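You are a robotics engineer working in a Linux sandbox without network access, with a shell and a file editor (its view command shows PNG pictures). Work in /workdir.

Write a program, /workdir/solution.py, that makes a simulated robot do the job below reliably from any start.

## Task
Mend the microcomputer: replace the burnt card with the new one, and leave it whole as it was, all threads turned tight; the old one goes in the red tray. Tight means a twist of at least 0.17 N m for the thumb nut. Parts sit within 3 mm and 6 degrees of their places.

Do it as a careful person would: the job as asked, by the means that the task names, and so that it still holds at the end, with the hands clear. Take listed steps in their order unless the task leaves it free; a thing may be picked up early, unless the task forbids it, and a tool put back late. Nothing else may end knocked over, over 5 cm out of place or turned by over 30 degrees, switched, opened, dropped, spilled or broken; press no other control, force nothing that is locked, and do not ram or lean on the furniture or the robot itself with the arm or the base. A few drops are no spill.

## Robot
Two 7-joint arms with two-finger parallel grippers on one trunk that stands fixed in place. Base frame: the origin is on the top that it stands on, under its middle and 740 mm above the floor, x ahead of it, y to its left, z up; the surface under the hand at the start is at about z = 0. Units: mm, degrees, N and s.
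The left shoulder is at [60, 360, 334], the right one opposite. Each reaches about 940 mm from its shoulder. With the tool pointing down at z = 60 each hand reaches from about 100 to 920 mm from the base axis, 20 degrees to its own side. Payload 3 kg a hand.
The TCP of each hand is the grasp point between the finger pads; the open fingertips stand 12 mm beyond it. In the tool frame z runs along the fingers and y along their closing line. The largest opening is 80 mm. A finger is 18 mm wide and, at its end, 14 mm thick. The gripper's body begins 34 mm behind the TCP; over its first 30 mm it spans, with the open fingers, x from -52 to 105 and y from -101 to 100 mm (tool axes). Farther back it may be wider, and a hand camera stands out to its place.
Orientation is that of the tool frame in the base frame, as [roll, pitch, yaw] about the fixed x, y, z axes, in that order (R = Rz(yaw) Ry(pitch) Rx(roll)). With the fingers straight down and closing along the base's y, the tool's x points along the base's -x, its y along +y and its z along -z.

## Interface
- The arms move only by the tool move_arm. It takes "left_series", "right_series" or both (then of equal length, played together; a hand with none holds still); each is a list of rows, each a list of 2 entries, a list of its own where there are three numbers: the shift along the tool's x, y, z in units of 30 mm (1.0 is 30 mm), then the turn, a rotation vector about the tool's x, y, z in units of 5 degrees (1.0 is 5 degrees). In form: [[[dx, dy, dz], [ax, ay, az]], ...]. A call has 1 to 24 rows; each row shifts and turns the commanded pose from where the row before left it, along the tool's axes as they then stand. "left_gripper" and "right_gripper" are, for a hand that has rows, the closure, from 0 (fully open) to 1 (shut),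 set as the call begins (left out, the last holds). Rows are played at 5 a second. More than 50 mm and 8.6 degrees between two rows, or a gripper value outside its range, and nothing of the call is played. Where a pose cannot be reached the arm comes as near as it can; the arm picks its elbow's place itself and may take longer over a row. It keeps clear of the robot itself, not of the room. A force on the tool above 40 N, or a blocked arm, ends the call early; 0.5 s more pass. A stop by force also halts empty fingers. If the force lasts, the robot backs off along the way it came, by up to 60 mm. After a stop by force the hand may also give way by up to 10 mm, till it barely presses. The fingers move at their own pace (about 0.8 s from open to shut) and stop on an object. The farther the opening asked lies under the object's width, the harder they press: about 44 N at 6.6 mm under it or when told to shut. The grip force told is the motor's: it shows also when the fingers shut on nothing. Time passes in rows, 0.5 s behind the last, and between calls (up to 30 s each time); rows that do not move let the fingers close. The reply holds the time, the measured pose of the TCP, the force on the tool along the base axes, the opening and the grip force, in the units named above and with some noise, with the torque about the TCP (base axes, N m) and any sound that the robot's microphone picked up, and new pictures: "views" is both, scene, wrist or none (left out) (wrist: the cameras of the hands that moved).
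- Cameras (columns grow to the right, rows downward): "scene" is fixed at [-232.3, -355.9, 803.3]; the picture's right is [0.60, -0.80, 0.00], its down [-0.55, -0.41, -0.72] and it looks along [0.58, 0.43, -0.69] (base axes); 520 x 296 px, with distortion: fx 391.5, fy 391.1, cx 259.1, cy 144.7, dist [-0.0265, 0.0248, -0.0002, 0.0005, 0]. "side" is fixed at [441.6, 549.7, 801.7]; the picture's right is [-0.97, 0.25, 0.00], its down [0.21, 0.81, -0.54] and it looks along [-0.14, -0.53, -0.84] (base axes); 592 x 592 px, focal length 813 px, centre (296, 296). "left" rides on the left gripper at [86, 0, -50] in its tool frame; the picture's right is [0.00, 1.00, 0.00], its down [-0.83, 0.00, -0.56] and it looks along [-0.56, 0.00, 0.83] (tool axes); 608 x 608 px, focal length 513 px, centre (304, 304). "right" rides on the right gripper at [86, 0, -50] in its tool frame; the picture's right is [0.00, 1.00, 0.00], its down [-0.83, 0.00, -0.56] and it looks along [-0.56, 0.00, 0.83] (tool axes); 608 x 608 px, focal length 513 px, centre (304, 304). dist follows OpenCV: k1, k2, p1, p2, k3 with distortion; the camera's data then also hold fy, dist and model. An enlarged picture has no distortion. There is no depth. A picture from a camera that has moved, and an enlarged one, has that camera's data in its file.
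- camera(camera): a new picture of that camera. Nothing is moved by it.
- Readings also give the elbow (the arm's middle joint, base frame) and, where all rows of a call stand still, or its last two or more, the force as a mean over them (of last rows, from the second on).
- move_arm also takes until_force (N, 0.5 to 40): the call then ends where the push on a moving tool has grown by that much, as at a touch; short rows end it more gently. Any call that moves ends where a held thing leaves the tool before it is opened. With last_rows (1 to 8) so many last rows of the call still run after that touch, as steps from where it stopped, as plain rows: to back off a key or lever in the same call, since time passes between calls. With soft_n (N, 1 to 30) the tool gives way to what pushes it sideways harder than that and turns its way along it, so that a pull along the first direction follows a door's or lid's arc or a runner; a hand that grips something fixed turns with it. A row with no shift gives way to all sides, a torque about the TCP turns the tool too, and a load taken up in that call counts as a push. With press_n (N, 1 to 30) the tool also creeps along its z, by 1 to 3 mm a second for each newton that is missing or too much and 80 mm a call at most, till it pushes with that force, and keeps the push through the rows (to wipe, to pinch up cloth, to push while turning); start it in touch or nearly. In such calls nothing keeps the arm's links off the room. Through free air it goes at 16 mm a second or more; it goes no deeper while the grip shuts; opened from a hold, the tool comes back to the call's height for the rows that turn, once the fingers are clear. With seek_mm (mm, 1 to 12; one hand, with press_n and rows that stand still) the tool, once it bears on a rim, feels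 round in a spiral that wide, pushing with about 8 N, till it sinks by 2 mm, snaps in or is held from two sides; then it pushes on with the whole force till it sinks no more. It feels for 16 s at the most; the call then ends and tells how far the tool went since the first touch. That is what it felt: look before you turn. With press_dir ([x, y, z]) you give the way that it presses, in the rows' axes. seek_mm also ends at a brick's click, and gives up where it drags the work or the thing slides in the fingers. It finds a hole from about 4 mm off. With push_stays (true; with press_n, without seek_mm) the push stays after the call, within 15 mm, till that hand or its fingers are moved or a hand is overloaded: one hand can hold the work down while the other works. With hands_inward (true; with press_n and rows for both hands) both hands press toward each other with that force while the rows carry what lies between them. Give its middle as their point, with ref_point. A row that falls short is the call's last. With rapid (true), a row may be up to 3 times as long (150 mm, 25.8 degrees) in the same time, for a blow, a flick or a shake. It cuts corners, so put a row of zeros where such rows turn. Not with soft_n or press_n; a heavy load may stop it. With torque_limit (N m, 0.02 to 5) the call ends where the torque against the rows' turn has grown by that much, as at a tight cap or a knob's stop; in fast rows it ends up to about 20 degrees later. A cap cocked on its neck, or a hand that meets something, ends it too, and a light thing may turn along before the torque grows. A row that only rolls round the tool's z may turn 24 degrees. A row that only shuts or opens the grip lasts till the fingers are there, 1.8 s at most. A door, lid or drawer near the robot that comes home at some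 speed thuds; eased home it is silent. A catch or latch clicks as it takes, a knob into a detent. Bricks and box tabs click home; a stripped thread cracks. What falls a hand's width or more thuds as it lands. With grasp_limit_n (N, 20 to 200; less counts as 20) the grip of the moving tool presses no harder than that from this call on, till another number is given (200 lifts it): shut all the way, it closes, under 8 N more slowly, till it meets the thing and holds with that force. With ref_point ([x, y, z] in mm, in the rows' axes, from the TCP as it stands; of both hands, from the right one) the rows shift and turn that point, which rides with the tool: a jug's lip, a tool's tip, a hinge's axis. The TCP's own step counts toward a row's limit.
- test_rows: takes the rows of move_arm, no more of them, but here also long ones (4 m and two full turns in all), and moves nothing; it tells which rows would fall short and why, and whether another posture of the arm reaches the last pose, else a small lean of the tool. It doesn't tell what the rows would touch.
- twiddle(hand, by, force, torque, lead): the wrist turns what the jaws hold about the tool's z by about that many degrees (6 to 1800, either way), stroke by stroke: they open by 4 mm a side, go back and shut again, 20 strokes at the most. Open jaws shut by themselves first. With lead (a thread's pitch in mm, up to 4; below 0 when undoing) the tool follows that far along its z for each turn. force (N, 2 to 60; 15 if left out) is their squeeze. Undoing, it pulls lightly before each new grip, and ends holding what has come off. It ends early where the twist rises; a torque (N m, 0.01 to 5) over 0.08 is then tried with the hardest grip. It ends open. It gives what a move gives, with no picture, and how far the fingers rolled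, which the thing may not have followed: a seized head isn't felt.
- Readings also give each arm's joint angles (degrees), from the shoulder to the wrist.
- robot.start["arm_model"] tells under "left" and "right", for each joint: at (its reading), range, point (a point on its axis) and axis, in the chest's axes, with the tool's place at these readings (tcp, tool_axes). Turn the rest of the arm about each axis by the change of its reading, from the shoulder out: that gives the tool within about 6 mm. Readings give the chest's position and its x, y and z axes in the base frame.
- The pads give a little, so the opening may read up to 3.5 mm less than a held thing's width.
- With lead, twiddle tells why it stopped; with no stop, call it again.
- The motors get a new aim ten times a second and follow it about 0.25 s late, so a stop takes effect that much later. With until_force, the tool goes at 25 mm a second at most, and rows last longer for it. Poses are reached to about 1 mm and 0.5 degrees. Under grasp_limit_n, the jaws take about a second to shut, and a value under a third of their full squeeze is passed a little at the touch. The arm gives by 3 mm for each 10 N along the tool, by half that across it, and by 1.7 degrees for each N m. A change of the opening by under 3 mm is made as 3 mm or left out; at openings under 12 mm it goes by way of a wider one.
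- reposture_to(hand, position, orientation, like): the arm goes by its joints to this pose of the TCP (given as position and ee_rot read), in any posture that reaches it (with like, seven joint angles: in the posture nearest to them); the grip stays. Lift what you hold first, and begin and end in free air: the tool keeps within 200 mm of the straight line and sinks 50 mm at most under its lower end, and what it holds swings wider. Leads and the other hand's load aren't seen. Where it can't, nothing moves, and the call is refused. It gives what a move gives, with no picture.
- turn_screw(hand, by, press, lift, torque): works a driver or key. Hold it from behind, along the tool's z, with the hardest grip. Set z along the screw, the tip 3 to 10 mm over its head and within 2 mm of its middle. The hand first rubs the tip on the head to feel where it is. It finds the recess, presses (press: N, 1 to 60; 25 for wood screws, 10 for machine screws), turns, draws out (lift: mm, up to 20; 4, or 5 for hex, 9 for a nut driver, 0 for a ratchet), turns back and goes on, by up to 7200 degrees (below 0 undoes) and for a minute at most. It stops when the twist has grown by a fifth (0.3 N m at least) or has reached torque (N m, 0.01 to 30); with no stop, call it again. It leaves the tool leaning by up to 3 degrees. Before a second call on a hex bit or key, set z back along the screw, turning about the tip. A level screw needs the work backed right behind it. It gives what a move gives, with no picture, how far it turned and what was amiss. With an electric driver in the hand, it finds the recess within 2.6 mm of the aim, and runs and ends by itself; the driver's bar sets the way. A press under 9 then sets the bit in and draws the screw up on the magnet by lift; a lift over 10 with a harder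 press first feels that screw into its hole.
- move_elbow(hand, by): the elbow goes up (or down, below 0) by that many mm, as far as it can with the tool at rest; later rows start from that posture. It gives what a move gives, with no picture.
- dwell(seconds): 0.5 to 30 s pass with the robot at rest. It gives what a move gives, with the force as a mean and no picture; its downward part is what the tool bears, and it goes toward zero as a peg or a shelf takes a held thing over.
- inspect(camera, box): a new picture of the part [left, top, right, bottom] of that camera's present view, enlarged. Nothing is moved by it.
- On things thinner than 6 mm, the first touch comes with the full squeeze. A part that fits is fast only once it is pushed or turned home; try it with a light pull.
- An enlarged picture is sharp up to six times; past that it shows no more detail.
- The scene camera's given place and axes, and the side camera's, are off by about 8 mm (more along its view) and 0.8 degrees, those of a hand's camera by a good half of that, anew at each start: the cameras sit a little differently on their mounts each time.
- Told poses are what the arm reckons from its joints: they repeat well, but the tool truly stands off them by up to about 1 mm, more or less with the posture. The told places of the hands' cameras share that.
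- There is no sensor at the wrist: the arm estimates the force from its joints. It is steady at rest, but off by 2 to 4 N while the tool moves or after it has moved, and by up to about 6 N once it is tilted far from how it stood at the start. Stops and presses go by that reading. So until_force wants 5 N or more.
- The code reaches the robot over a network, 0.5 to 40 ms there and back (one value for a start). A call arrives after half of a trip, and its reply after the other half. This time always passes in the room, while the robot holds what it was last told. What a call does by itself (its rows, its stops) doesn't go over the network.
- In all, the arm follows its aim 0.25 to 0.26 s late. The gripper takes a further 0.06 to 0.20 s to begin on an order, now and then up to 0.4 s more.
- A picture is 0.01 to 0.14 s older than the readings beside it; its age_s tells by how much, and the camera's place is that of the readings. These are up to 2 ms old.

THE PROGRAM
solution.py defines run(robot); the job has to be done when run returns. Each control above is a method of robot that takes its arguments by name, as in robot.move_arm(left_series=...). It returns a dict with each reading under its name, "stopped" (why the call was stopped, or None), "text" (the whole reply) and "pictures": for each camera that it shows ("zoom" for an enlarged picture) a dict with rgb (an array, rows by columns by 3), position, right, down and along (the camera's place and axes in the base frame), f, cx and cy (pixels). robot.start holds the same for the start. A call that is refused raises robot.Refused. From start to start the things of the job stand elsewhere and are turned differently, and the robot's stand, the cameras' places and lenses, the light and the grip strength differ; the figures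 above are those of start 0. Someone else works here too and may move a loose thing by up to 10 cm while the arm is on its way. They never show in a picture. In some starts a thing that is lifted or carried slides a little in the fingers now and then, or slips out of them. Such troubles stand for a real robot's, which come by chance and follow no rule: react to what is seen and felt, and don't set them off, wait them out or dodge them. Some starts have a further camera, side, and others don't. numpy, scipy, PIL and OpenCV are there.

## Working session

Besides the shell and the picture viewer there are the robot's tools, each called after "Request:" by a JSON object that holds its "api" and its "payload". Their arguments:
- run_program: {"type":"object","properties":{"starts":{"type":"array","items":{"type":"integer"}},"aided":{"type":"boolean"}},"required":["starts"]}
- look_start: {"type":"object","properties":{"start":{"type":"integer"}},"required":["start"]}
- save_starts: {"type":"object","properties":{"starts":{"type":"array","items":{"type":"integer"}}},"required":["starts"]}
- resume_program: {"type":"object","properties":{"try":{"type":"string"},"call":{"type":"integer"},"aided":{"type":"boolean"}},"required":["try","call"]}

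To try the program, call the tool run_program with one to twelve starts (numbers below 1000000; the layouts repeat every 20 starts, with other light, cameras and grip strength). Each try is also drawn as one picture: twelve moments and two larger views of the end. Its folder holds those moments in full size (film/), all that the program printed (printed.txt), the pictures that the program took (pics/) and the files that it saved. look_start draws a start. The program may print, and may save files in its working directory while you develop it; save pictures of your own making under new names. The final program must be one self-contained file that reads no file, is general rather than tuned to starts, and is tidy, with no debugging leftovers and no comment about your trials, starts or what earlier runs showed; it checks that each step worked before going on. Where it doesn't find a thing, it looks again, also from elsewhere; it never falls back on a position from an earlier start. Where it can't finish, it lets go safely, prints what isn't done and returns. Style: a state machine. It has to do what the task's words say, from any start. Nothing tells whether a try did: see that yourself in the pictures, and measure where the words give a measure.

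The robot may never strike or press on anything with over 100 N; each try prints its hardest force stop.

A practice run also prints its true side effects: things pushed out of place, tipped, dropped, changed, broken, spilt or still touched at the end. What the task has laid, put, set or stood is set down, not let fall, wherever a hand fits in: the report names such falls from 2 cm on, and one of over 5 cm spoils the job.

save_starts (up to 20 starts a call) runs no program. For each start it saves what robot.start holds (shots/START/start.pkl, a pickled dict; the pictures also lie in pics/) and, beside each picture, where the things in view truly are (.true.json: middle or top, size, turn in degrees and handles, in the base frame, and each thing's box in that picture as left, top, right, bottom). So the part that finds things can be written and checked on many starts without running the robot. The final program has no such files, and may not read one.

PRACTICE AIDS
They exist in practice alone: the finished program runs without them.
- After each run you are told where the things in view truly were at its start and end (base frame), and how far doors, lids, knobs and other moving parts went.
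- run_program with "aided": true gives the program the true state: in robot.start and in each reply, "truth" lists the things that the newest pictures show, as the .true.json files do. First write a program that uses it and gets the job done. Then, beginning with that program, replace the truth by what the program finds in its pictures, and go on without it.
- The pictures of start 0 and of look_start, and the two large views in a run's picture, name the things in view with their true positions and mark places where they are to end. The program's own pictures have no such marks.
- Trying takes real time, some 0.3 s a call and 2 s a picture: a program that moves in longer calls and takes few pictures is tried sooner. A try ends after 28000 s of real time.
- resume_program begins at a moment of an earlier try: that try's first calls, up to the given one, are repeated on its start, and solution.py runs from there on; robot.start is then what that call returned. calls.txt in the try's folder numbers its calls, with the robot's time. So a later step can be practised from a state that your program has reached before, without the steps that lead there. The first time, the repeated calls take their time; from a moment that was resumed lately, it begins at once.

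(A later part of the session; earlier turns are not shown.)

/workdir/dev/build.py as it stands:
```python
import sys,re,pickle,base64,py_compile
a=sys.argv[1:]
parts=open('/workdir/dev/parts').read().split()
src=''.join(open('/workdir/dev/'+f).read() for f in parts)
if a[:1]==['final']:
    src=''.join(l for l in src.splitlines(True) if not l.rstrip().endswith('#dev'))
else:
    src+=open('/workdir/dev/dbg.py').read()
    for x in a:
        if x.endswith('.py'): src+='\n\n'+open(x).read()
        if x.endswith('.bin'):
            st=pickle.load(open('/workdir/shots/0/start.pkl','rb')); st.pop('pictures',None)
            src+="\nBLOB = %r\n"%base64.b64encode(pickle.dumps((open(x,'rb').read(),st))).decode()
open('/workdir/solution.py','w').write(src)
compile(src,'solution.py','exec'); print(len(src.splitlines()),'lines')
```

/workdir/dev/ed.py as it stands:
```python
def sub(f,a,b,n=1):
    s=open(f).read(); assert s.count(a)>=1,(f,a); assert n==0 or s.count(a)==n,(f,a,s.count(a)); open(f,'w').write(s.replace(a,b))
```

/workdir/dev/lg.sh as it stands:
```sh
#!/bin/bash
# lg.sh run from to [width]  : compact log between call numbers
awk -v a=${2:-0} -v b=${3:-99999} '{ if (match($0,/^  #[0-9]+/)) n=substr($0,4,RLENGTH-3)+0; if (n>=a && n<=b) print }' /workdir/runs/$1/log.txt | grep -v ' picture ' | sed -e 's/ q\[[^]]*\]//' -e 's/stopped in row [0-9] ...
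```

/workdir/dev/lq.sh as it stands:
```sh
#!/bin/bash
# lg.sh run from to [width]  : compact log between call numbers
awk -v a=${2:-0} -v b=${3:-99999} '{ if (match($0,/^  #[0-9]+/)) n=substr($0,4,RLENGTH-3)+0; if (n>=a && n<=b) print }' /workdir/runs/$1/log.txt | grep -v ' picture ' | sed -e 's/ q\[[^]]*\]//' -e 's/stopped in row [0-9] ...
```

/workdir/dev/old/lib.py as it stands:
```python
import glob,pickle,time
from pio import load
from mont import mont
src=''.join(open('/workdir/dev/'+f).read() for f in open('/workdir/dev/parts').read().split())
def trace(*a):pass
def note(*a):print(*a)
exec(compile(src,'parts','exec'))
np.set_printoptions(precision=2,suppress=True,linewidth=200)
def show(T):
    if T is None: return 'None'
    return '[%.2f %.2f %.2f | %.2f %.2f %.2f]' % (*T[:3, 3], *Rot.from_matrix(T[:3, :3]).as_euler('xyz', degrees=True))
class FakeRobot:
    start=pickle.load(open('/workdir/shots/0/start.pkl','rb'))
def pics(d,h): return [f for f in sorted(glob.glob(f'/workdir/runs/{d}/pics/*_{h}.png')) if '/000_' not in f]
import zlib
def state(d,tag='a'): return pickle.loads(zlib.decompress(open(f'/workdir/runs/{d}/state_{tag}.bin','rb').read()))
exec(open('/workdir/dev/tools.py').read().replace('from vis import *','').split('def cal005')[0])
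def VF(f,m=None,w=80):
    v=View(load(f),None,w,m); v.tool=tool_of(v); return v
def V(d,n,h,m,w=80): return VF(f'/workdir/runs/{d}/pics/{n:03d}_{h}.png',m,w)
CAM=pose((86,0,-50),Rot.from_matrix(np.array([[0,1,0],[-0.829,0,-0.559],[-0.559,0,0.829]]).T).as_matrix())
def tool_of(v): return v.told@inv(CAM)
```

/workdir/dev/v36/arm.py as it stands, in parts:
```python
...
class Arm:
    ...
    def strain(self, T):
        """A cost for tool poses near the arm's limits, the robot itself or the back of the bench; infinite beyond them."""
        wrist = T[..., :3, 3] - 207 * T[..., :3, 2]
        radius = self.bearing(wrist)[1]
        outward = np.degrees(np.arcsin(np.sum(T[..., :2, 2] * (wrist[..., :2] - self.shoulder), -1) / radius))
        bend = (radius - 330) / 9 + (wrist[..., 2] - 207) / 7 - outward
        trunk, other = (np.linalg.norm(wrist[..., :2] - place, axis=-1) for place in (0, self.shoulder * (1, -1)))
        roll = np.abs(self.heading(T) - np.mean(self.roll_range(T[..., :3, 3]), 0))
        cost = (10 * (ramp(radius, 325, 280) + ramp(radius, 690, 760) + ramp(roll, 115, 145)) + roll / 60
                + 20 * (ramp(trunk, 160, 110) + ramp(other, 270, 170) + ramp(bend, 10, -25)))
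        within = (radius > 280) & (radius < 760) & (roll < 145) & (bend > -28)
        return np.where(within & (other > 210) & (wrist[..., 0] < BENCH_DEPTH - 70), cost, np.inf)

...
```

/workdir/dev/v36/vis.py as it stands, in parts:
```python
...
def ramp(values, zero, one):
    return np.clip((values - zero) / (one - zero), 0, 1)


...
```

```bash
cd /workdir; grep -h "would meet the other arm" runs/0[23]*/log.txt | sed -E 's/.* ([LR]) ([a-z_<]*) p(\[[^]]*\]) y([-0-9.]*) .* q(\[[^]]*\]).*short by ([0-9.]*) mm.*/\1 \3 yaw \4 q\5 short \6/' | cut -c1-120 | head -40; grep -E "^ *#(1[0-9]|2[0-9]|[0-9]) " runs/036_start159/log.txt | grep stand_by | cut -c1-200 | head; grep -E "stand_by" runs/036_start159/log.txt | grep " L " | cut -c1-170 | tail -4
```

```text
R [247.2 214.1 288.3] yaw 40.0 q[68, 18, 1, 98, 6, 74, 28] short 4.0
L [186.6 -192.0 293.1] yaw -6.9 q[47, 10, 26, 112, 13, 66, 60] short 7.0
R [319.4 337.3 291.1] yaw 240.0 q[52, 28, 21, 92, -20, 41, -157] short 32.0
R [284.6 308.3 216.6] yaw 80.1 q[80, 28, -10, 102, 11, 36, -16] short 12.0
R [300.1 320.8 223.6] yaw 60.2 q[75, 37, -6, 80, 4, 62, 7] short 10.0
R [299.9 322.6 224.8] yaw 59.9 q[76, 37, -8, 80, 5, 62, 8] short 9.0
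R [289.0 352.8 150.7] yaw 133.5 q[35, 68, 63, 69, -58, 75, -37] short 8.0
R [289.9 352.6 150.2] yaw 133.5 q[36, 66, 61, 69, -56, 73, -38] short 8.0
R [308.0 346.1 149.9] yaw 120.2 q[44, 55, 40, 71, -36, 64, -33] short 10.0
R [308.8 347.0 149.8] yaw 90.0 q[43, 57, 42, 70, -37, 66, -2] short 9.0
R [309.1 346.4 149.9] yaw 149.8 q[43, 56, 41, 71, -37, 65, -62] short 9.0
R [309.2 345.8 147.9] yaw 59.8 q[44, 56, 41, 71, -36, 65, 27] short 9.0
  #5 t7.5 R swing<stand_by<survey p[440.5 -360.2 399.9] y0.1 F[-1.6, 0.7, 0.6] T-0.02 w80.1 q[0, -32, 0, 139, 0, 72, 0] 
  #6 t10.7 R swing<stand_by<survey p[111.1 -947.8 399.5] y-84.9 F[0.1, 0.4, 0.1] T0.01 w80.1 q[-85, 5, 0, 101, 0, 73, 0] 
  #208 t380.2 L swing<stand_by<withdraw p[440.4 359.8 399.5] y-0.2 F[-0.9, 0.5, -0.3] T0.03 w79.9 q[0, -32, 0, 139, 0, 72, 0] 
  #209 t383.5 L swing<stand_by<withdraw p[111.5 948.0 400.1] y85.1 F[-0.3, -0.3, 0.4] T-0.08 w79.9 q[-85, 5, 0, 101, 0, 72, 0] 
  #353 t628.2 L swing<stand_by<withdraw p[439.5 360.4 399.8] y0.0 F[-0.1, -1.6, -0.7] T-0.16 w35.6 q[0, -32, 0, 140, 0, 72, 0] 
  #354 t631.3 L swing<stand_by<withdraw p[110.9 947.8 400.0] y85.1 F[-0.4, -0.1, -0.1] T-0.2 w35.6 q[-84, 5, 0, 102, 0, 72, 0] 
```

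```bash
cd /workdir; grep -E " R [a-z_<]* p\[(30|31|32)[0-9.]* 3[0-9][0-9]\." runs/036_start159/log.txt runs/036_start155/log.txt| sed -E 's/.*start(1..).*(#[0-9]+) t[0-9.]+ R ([a-z_<]*) p(\[[^]]*\]) y([-0-9.]*) .* q(\[[^]]*\])(.*)/\1 \2 \3 \4 yaw \5 q\6 \7/' | cut -c1-150 | grep -E "travel|raise|descend"; cat dev/t31.py
```

```text
159 #149 travel<touch_bench<put_down [307.6 356.3 58.7] yaw 225.3 q[52, 61, 28, 69, -32, 54, -139]  
159 #150 raise_elbow<travel<touch_bench [307.8 356.0 58.3] yaw 225.2 q[56, 59, 22, 70, -25, 52, -142]  right hand out of reach, approached as far as t
159 #151 go<descend<travel [308.0 356.8 47.6] yaw 225.2 q[55, 61, 22, 69, -25, 51, -142]  
159 #157 go<rise<travel [306.6 354.5 150.1] yaw 225.3 q[40, 60, 49, 70, -47, 66, -133]  
159 #357 travel<take<fetch [308.0 346.1 149.9] yaw 120.2 q[44, 55, 40, 71, -36, 64, -33]  right hand out of reach, approached as far as the arm can: r
159 #362 travel<take<fetch [308.8 347.0 149.8] yaw 90.0 q[43, 57, 42, 70, -37, 66, -2]  right hand out of reach, approached as far as the arm can: row
159 #367 travel<take<fetch [309.1 346.4 149.9] yaw 149.8 q[43, 56, 41, 71, -37, 65, -62]  right hand out of reach, approached as far as the arm can: r
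159 #372 travel<take<fetch [309.2 345.8 147.9] yaw 59.8 q[44, 56, 41, 71, -36, 65, 27]  right hand out of reach, approached as far as the arm can: row
159 #377 travel<take<fetch [306.7 357.2 149.4] yaw 180.2 q[38, 65, 56, 66, -52, 72, -88]  
159 #378 raise_elbow<travel<take [306.9 357.3 149.7] yaw 180.1 q[38, 65, 56, 66, -52, 72, -88]  right hand out of reach, approached as far as the arm 
159 #379 go<travel<take [307.1 357.4 62.7] yaw 180.1 q[41, 72, 51, 64, -54, 66, -88]  
159 #387 go<rise<travel [307.0 356.4 58.8] yaw 179.6 q[40, 72, 52, 65, -56, 66, -87]  
155 #151 travel<touch_bench<put_down [324.1 340.6 59.3] yaw 225.2 q[54, 57, 21, 73, -24, 50, -143]  
155 #152 raise_elbow<travel<touch_bench [324.0 340.6 59.1] yaw 225.2 q[61, 56, 11, 74, -13, 49, -148]  right hand out of reach, approached as far as t
155 #153 go<descend<travel [323.2 340.0 47.7] yaw 224.9 q[61, 57, 11, 73, -13, 48, -148]  
155 #159 go<rise<travel [324.2 338.4 149.5] yaw 224.9 q[54, 48, 20, 76, -18, 56, -146]  
155 #418 travel<take<fetch [325.0 331.3 150.4] yaw 89.8 q[68, 40, 0, 89, 6, 39, -26]  stops so far: 2
155 #419 go<travel<take [325.4 331.2 62.0] yaw 89.8 q[67, 49, 1, 87, 6, 31, -26]  stops so far: 2
155 #427 go<rise<travel [324.5 339.8 58.4] yaw 89.8 q[69, 51, 0, 85, 7, 32, -27]  stops so far: 2 | stopped in row 2 (right hand): the held thing left
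155 #430 go<rise<travel [323.6 339.0 150.4] yaw 89.8 q[68, 41, 0, 87, 6, 39, -25]  stops so far: 2
155 #431 travel<views_of<locate [317.2 300.7 158.5] yaw 79.8 q[70, 33, -2, 102, 8, 29, -17]  stops so far: 2
155 #435 travel<take<fetch [325.5 331.1 149.8] yaw 89.9 q[69, 40, -1, 89, 7, 38, -27]  stops so far: 2
155 #436 go<travel<take [324.6 332.1 60.7] yaw 90.2 q[68, 49, 0, 87, 7, 31, -27]  stops so far: 2
155 #444 go<rise<travel [324.0 339.3 59.4] yaw 90.0 q[69, 51, 0, 85, 8, 32, -27]  stops so far: 2
from lib import *
import os
ds=[os.path.basename(d) for d in sorted(glob.glob('/workdir/runs/028_*'))+sorted(glob.glob('/workdir/runs/030_*'))][2:22]
ims=[]
for d in ds:
    t=open(f'/workdir/runs/{d}/log.txt').read()
    n=int(re.search(r'STATE put the right nut aside call (\d+)',t).group(1))
    job=job_at(d,n); r=job.room; X,Y=r.xy[...,0],r.xy[...,1]; r.fixed[(X>440)&(X<=630)&(Y>600)&(Y<750)&(r.fixed==r.WALL)]=0; out=d[4:]+' cage %3.0f %4.0f'%tuple(job.cage.last[:2,3]); marks=[]
    cagemap=4*cv2.distanceTransform(np.uint8(~(r.things['cage']>0)),cv2.DIST_L2,5)
    for thing,arm in ((job.nuts[0],job.left),(job.nuts[1],job.right),(job.lid,job.left)):
        job.arm=arm
        if thing is job.lid:
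            arm.T=raised(job.cage.T@hand_pose(0,0,15,-90),30); arm.hold=inv(job.cage.T@hand_pose(0,0,14,-90))@job.cage.T; arm.width=14
        else:
            N=job.stud(thing,16); arm.T=thing.grip(N,hand_pose(0,0,0,arm.roll_range(N[:3,3])[1])[:3,:3]); arm.hold=thing.squared(inv(arm.T)@N); arm.width=23.5
        arm.load=thing; r.remove(thing.name); tool=job.resting(0); again=hand_pose(0,0,18)
        spot=r.free_spot([(arm,raised(tool,4)),(arm,again)],carry(tool@arm.hold,thing.cloud),thing.opening)
        r.place(thing.name,carry(spot@tool@arm.hold,thing.cloud)); marks.append(spot[:3,3])
        out+='  | %4.0f %4.0f y%4.0f cage %3.0f oh %3.0f'%(*spot[:2,3],arm.heading(spot@tool),cagemap[r.cells(spot[:3,3])],r.overhang(spot[None])[0])
    print(out,flush=True); ims.append(room_pic(r,1,marks))
while len(ims)%4: ims.append(ims[0]*0)
cv2.imwrite('v.png',np.vstack([np.hstack(ims[k:k+4]) for k in range(0,len(ims),4)]))
```

```bash
cd /workdir/dev; ./py <<'EOF'
from ed import sub
sub('arm.py','''20 * (ramp(trunk, 160, 110) + ramp(other, 270, 170) + ramp(bend, 10, -25)))''','''20 * (ramp(radius, 725, 760) + ramp(trunk, 160, 110) + ramp(other, 270, 170) + ramp(bend, 10, -25)))''')
EOF
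python build.py; sed -i "s#^ds=.*#ds=[os.path.basename(d) for d in sorted(glob.glob('/workdir/runs/036_*'))+sorted(glob.glob('/workdir/runs/030_*')) if int(d[-3:]) not in (142,143,144,145)]#" t31.py; time ./py < t31.py
```

```text
2328 lines
start152 cage 230   40  |  452  436 y  15 cage 353 oh   0  |  324  308 y 225 cage 196 oh   0  |  388  372 y -45 cage 272 oh  54
start153 cage 281   41  |  164 -124 y -15 cage 106 oh  90  |  132  116 y 210 cage  97 oh 206  |  452  -92 y -90 cage 126 oh 179
start154 cage 231   -9  |  436  356 y  30 cage 318 oh   0  |  276  196 y 225 cage 124 oh  22  |  484  452 y -15 cage 423 oh  16
start155 cage 180  -10  |  452  420 y  15 cage 410 oh   0  |  324  308 y 225 cage 254 oh 317  |  436  564 y -90 cage 532 oh   0
start156 cage 280   89  |  164  -92 y -60 cage 118 oh  11  |  324  292 y 225 cage 120 oh   0  |  404  388 y -60 cage 229 oh   0
start157 cage 229   40  |  164 -124 y -75 cage  82 oh 235  |  324  292 y 225 cage 180 oh   0  |  468  484 y -75 cage 401 oh   3
start159 cage 230   89  |  452  500 y  15 cage 363 oh   0  |  356  308 y 225 cage 152 oh 230  |  372  436 y -45 cage 281 oh  76
start160 cage 280   -9  |  116 -140 y -15 cage 117 oh 212  |  292  244 y 225 cage 173 oh   0  |  356  340 y-135 cage 273 oh 163
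start162 cage 280   90  |  420  260 y  45 cage 121 oh  22  |  340  292 y 225 cage 121 oh   0  |  452  404 y -90 cage 255 oh   0
start163 cage 231  -11  |  372 -156 y   0 cage 109 oh 175  |  276  196 y 225 cage 124 oh   0  |  468  420 y -90 cage 388 oh  16
start164 cage 280   -9  |  132 -124 y-105 cage  98 oh 178  |  292  196 y 225 cage 125 oh   0  |  372  324 y-105 cage 260 oh 141
start165 cage 230   -9  |  388 -140 y  -0 cage 113 oh 341  |  292  212 y 225 cage 142 oh  12  |  468  420 y -90 cage 388 oh   9
start146 cage 279  -10  |  404  180 y  30 cage 129 oh   0  |  276  196 y 225 cage 125 oh   0  |  452  308 y -60 cage 260 oh   0
start147 cage 279   91  |  404  276 y  30 cage 126 oh  12  |  324  292 y 225 cage 120 oh   0  |  436  420 y -90 cage 268 oh   0
start148 cage 230  -60  |  292  148 y   0 cage 130 oh   0  |  228  148 y 225 cage 128 oh   0  |  468  372 y -90 cage 391 oh   3
start149 cage 180   41  |  452  436 y  15 cage 379 oh   0  |  308  292 y 180 cage 182 oh 364  |  436  580 y -90 cage 495 oh   0
start150 cage 280   91  |  372  452 y  60 cage 288 oh 185  |  308  292 y 225 cage 121 oh 140  |  484  484 y -90 cage 342 oh 259
start151 cage 280   -9  |  356  228 y  15 cage 160 oh  10  |  292  244 y 225 cage 173 oh   0  |  388  340 y -30 cage 278 oh   0
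start158 cage 230   89  |  372  -60 y  15 cage 111 oh 368  |  308  292 y 225 cage 125 oh 172  |  484  612 y -90 cage 479 oh  16
start161 cage 181   41  |  244 -124 y-105 cage  86 oh 266  |  276  228 y  30 cage 112 oh 378  |  436  596 y -90 cage 511 oh   0
real	0m13.028s
user	0m12.814s
sys	0m0.410s
```

```bash
cd /workdir/dev; grep -n -E "lay|#(19[0-9]|20[0-9]|21[0-2]) " ../runs/036_start163/log.txt | grep -v picture | sed -e 's/stopped in row [0-9]* ([a-z]* hand): //' -e 's/the force on the tool changed by as much as was asked[^|]*/TOUCH/' | cut -c1-170; ./lq.sh 036_start157 226 250 150 | grep -v "AT cage"
```

```text
298:    lays [80.49 65.64 57.74]
309:STATE lay the burnt card in the tray call 190
310:    lay [195.39 -197.96 55.06 | 180.00 25.00 87.44]
311:  #191 t343.4 L go<rise<travel p[230.0 -0.8 200.1] y-89.6 F[0.3, 1.1, -2.3] T0.2 w35.1 q[67, 0, 1, 138, -9, 66, -15] 
312:  #192 t345.9 L travel<scrap p[196.3 -198.7 156.0] y-92.4 F[-0.4, 0.9, 0.9] T0.14 w35.1 q[62, 16, 16, 136, 26, 4, -41] 
313:  #193 t348.8 L go<descend<travel p[194.3 -197.9 99.8] y-92.4 F[-1.2, -0.2, 0.1] T0.26 w35.1 q[58, 25, 20, 135, 27, -3, -44] 
317:  #195 t350.1 L feel<lower<scrap p[194.8 -198.5 96.2] y-92.5 F[-1.9, -6.1, 2.0] T0.44 w35.1 q[60, 25, 18, 134, 27, -2, -43] TOUCH
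318:TROUBLE lay the burnt card in the tray something was in the way of the burnt card
319:  #196 t354.2 L feel<lift<back_off p[195.3 -196.3 140.6] y-92.5 F[-0.4, -0.4, -0.9] T0.04 w35.1 q[60, 18, 18, 136, 26, 1, -42] 
324:STATE lay the burnt card in the tray call 197
325:    lay [191.25 -203.36 59.98 | 180.00 20.00 107.43]
326:  #198 t355.2 L go<rise<travel p[195.1 -196.3 156.9] y-92.5 F[-1.0, 0.5, -0.7] T0.11 w35.1 q[61, 16, 17, 137, 26, 3, -41] 
327:  #199 t356.5 L travel<scrap p[190.6 -203.6 133.8] y-72.6 F[-0.5, -0.6, -0.4] T0.18 w35.1 q[91, 19, -12, 134, 12, 6, -4] 
328:  #200 t358.2 L go<descend<travel p[191.4 -203.8 104.5] y-72.8 F[-0.1, -0.3, -0.5] T0.34 w35.1 q[88, 23, -9, 133, 14, 3, -6] 
332:  #202 t360.2 L feel<lower<scrap p[191.9 -203.7 70.3] y-72.7 F[0.0, -0.4, -0.6] T0.15 w35.1 q[85, 28, -5, 132, 15, 0, -7] 
333:  #203 t363.5 L feel<lower<scrap p[192.2 -203.6 59.1] y-72.4 F[-0.4, -0.1, 0.1] T0.23 w35.1 q[84, 30, -4, 131, 15, -2, -7] TOUCH
335:  #204 t364.4 L open<release<scrap p[192.2 -203.5 59.0] y-72.4 F[-0.4, -0.1, -0.7] T0.21 w49.9 q[84, 30, -4, 131, 15, -2, -7] 
336:  #205 t365.7 L go<release<scrap p[187.2 -188.1 101.3] y-72.4 F[-0.1, -0.1, -1.2] T0.26 w49.9 q[87, 22, -8, 136, 14, 0, -6] 
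337:STATE lay the burnt card in the tray call 205
338:  #206 t366.7 L go<rise<travel p[187.3 -188.1 149.8] y-72.4 F[-0.6, -0.7, -1.2] T0.16 w49.9 q[93, 15, -14, 137, 10, 7, -2] 
339:  #207 t368.6 L travel<views_of<locate p[205.9 -174.4 191.4] y-120.1 F[0.2, -0.2, 0.4] T0.03 w80.1 q[65, 9, 8, 132, 19, 29, -63] 
341:  #209 t370.8 L travel<views_of<locate p[226.8 -211.7 190.8] y-180.1 F[0.2, 0.7, -0.2] T0.3 w80.1 q[58, 20, 12, 112, 12, 53, -117] 
346:  #211 t380.8 L travel<withdraw<use p[228.9 -10.7 360.5] y-89.2 F[0.1, 0.1, -1.3] T0.19 w80.1 q[53, -26, 10, 140, 5, 65, -28] 
347:  #212 t383.1 L swing<stand_by<withdraw p[439.5 360.5 400.1] y0.2 F[0.5, -0.6, -0.1] T0.34 w80.1 q[0, -32, 0, 139, 0, 72, 0] 
hold [0.56 0.36 2.90 | -172.91 -0.04 -89.68] lean 7.1 share 0.84
AT new card [313.4 207.9  86. ] yaw -36.4 tilt 2.7
#227 t406.1 R go<rise<travel p[315.1 209.7 142.1] y54.0 F[1.3, -0.2, -0.2] T-0.2 w34.9 
#228 t408.6 R travel<insert p[229.4 53.5 199.8] y90.9 F[-1.2, 0.1, -0.8] T0.02 w34.9 
#229 t409.5 R go<descend<travel p[229.8 54.9 194.1] y90.8 F[0.1, 1.1, 1.0] T0.12 w34.9 
#231 t411.9 R go<descend<insert p[228.9 54.6 152.6] y90.3 F[-1.4, 0.0, 0.3] T0.15 w34.9 
hold [0.89 0.78 2.89 | -172.65 0.01 -89.49] lean 7.3 share 0.82
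AT new card [228.2  53.7 114.8] yaw -0.2 tilt 0.6
#234 t413.2 R go<settle<insert p[228.9 54.6 150.6] y90.8 F[0.9, 0.1, -0.3] T0.23 w34.9 
#235 t413.9 R go<settle<insert p[228.8 54.7 147.1] y90.7 F[0.8, -0.4, 0.8] T0.07 w34.9 
#236 t414.6 R go<settle<insert p[229.7 55.2 145.3] y90.8 F[-0.2, 0.3, -0.6] T0.18 w34.9 
#237 t416.7 R feel<insert p[229.4 55.3 136.0] y90.7 F[-0.3, 0.2, 0.6] T0.01 w34.9 TOUCH
TROUBLE put the new card in its slot the new card does not go into its slot
#238 t420.8 R feel<lift<back_off p[229.2 55.3 181.1] y90.8 F[-0.1, 0.1, -0.3] T-0.1 w34.9 
hold [0.58 0.44 2.69 | -172.61 -0.03 -89.51] lean 7.4 share 0.85
AT new card [228.9  54.5 143.5] yaw 0.3 tilt 0.3
STATE put the new card in its slot call 239
#240 t421.7 R go<rise<travel p[229.4 55.7 200.8] y90.8 F[-0.8, 0.2, -0.8] T-0.07 w34.9 
#241 t422.4 R travel<insert p[229.2 54.6 198.8] y90.8 F[0.5, 1.1, -0.4] T0.11 w34.9 
#242 t423.3 R go<descend<travel p[228.6 54.8 193.2] y90.9 F[-0.7, 0.5, -0.3] T0.18 w34.9 
#244 t425.7 R go<descend<insert p[229.4 54.2 153.6] y90.3 F[-0.8, 0.9, 0.8] T0.18 w34.9 
hold [0.71 0.98 2.98 | -172.65 -0.05 -89.61] lean 7.3 share 0.80
AT new card [228.5  53.  115.7] yaw -0.1 tilt 0.2
#247 t427.1 R go<settle<insert p[228.4 54.5 150.1] y90.8 F[-0.6, -0.7, -1.4] T0.18 w34.9 
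#248 t427.8 R go<settle<insert p[229.6 54.6 148.2] y90.5 F[-0.8, 1.5, -0.9] T0.17 w34.9 
#249 t428.5 R go<settle<insert p[228.9 54.9 145.1] y90.6 F[0.8, 0.4, -0.2] T0.03 w34.9 
#250 t433.7 R feel<insert p[229.0 54.4 104.3] y90.6 F[-0.8, -0.3, 1.8] T0.23 w34.9 TOUCH
STATE press the new card home call 250
```

```bash
cd /workdir/dev; grep -l -i -E "crack|strip" ../runs/0[23]*/log.txt | head; python build.py
```

```text
2328 lines
```

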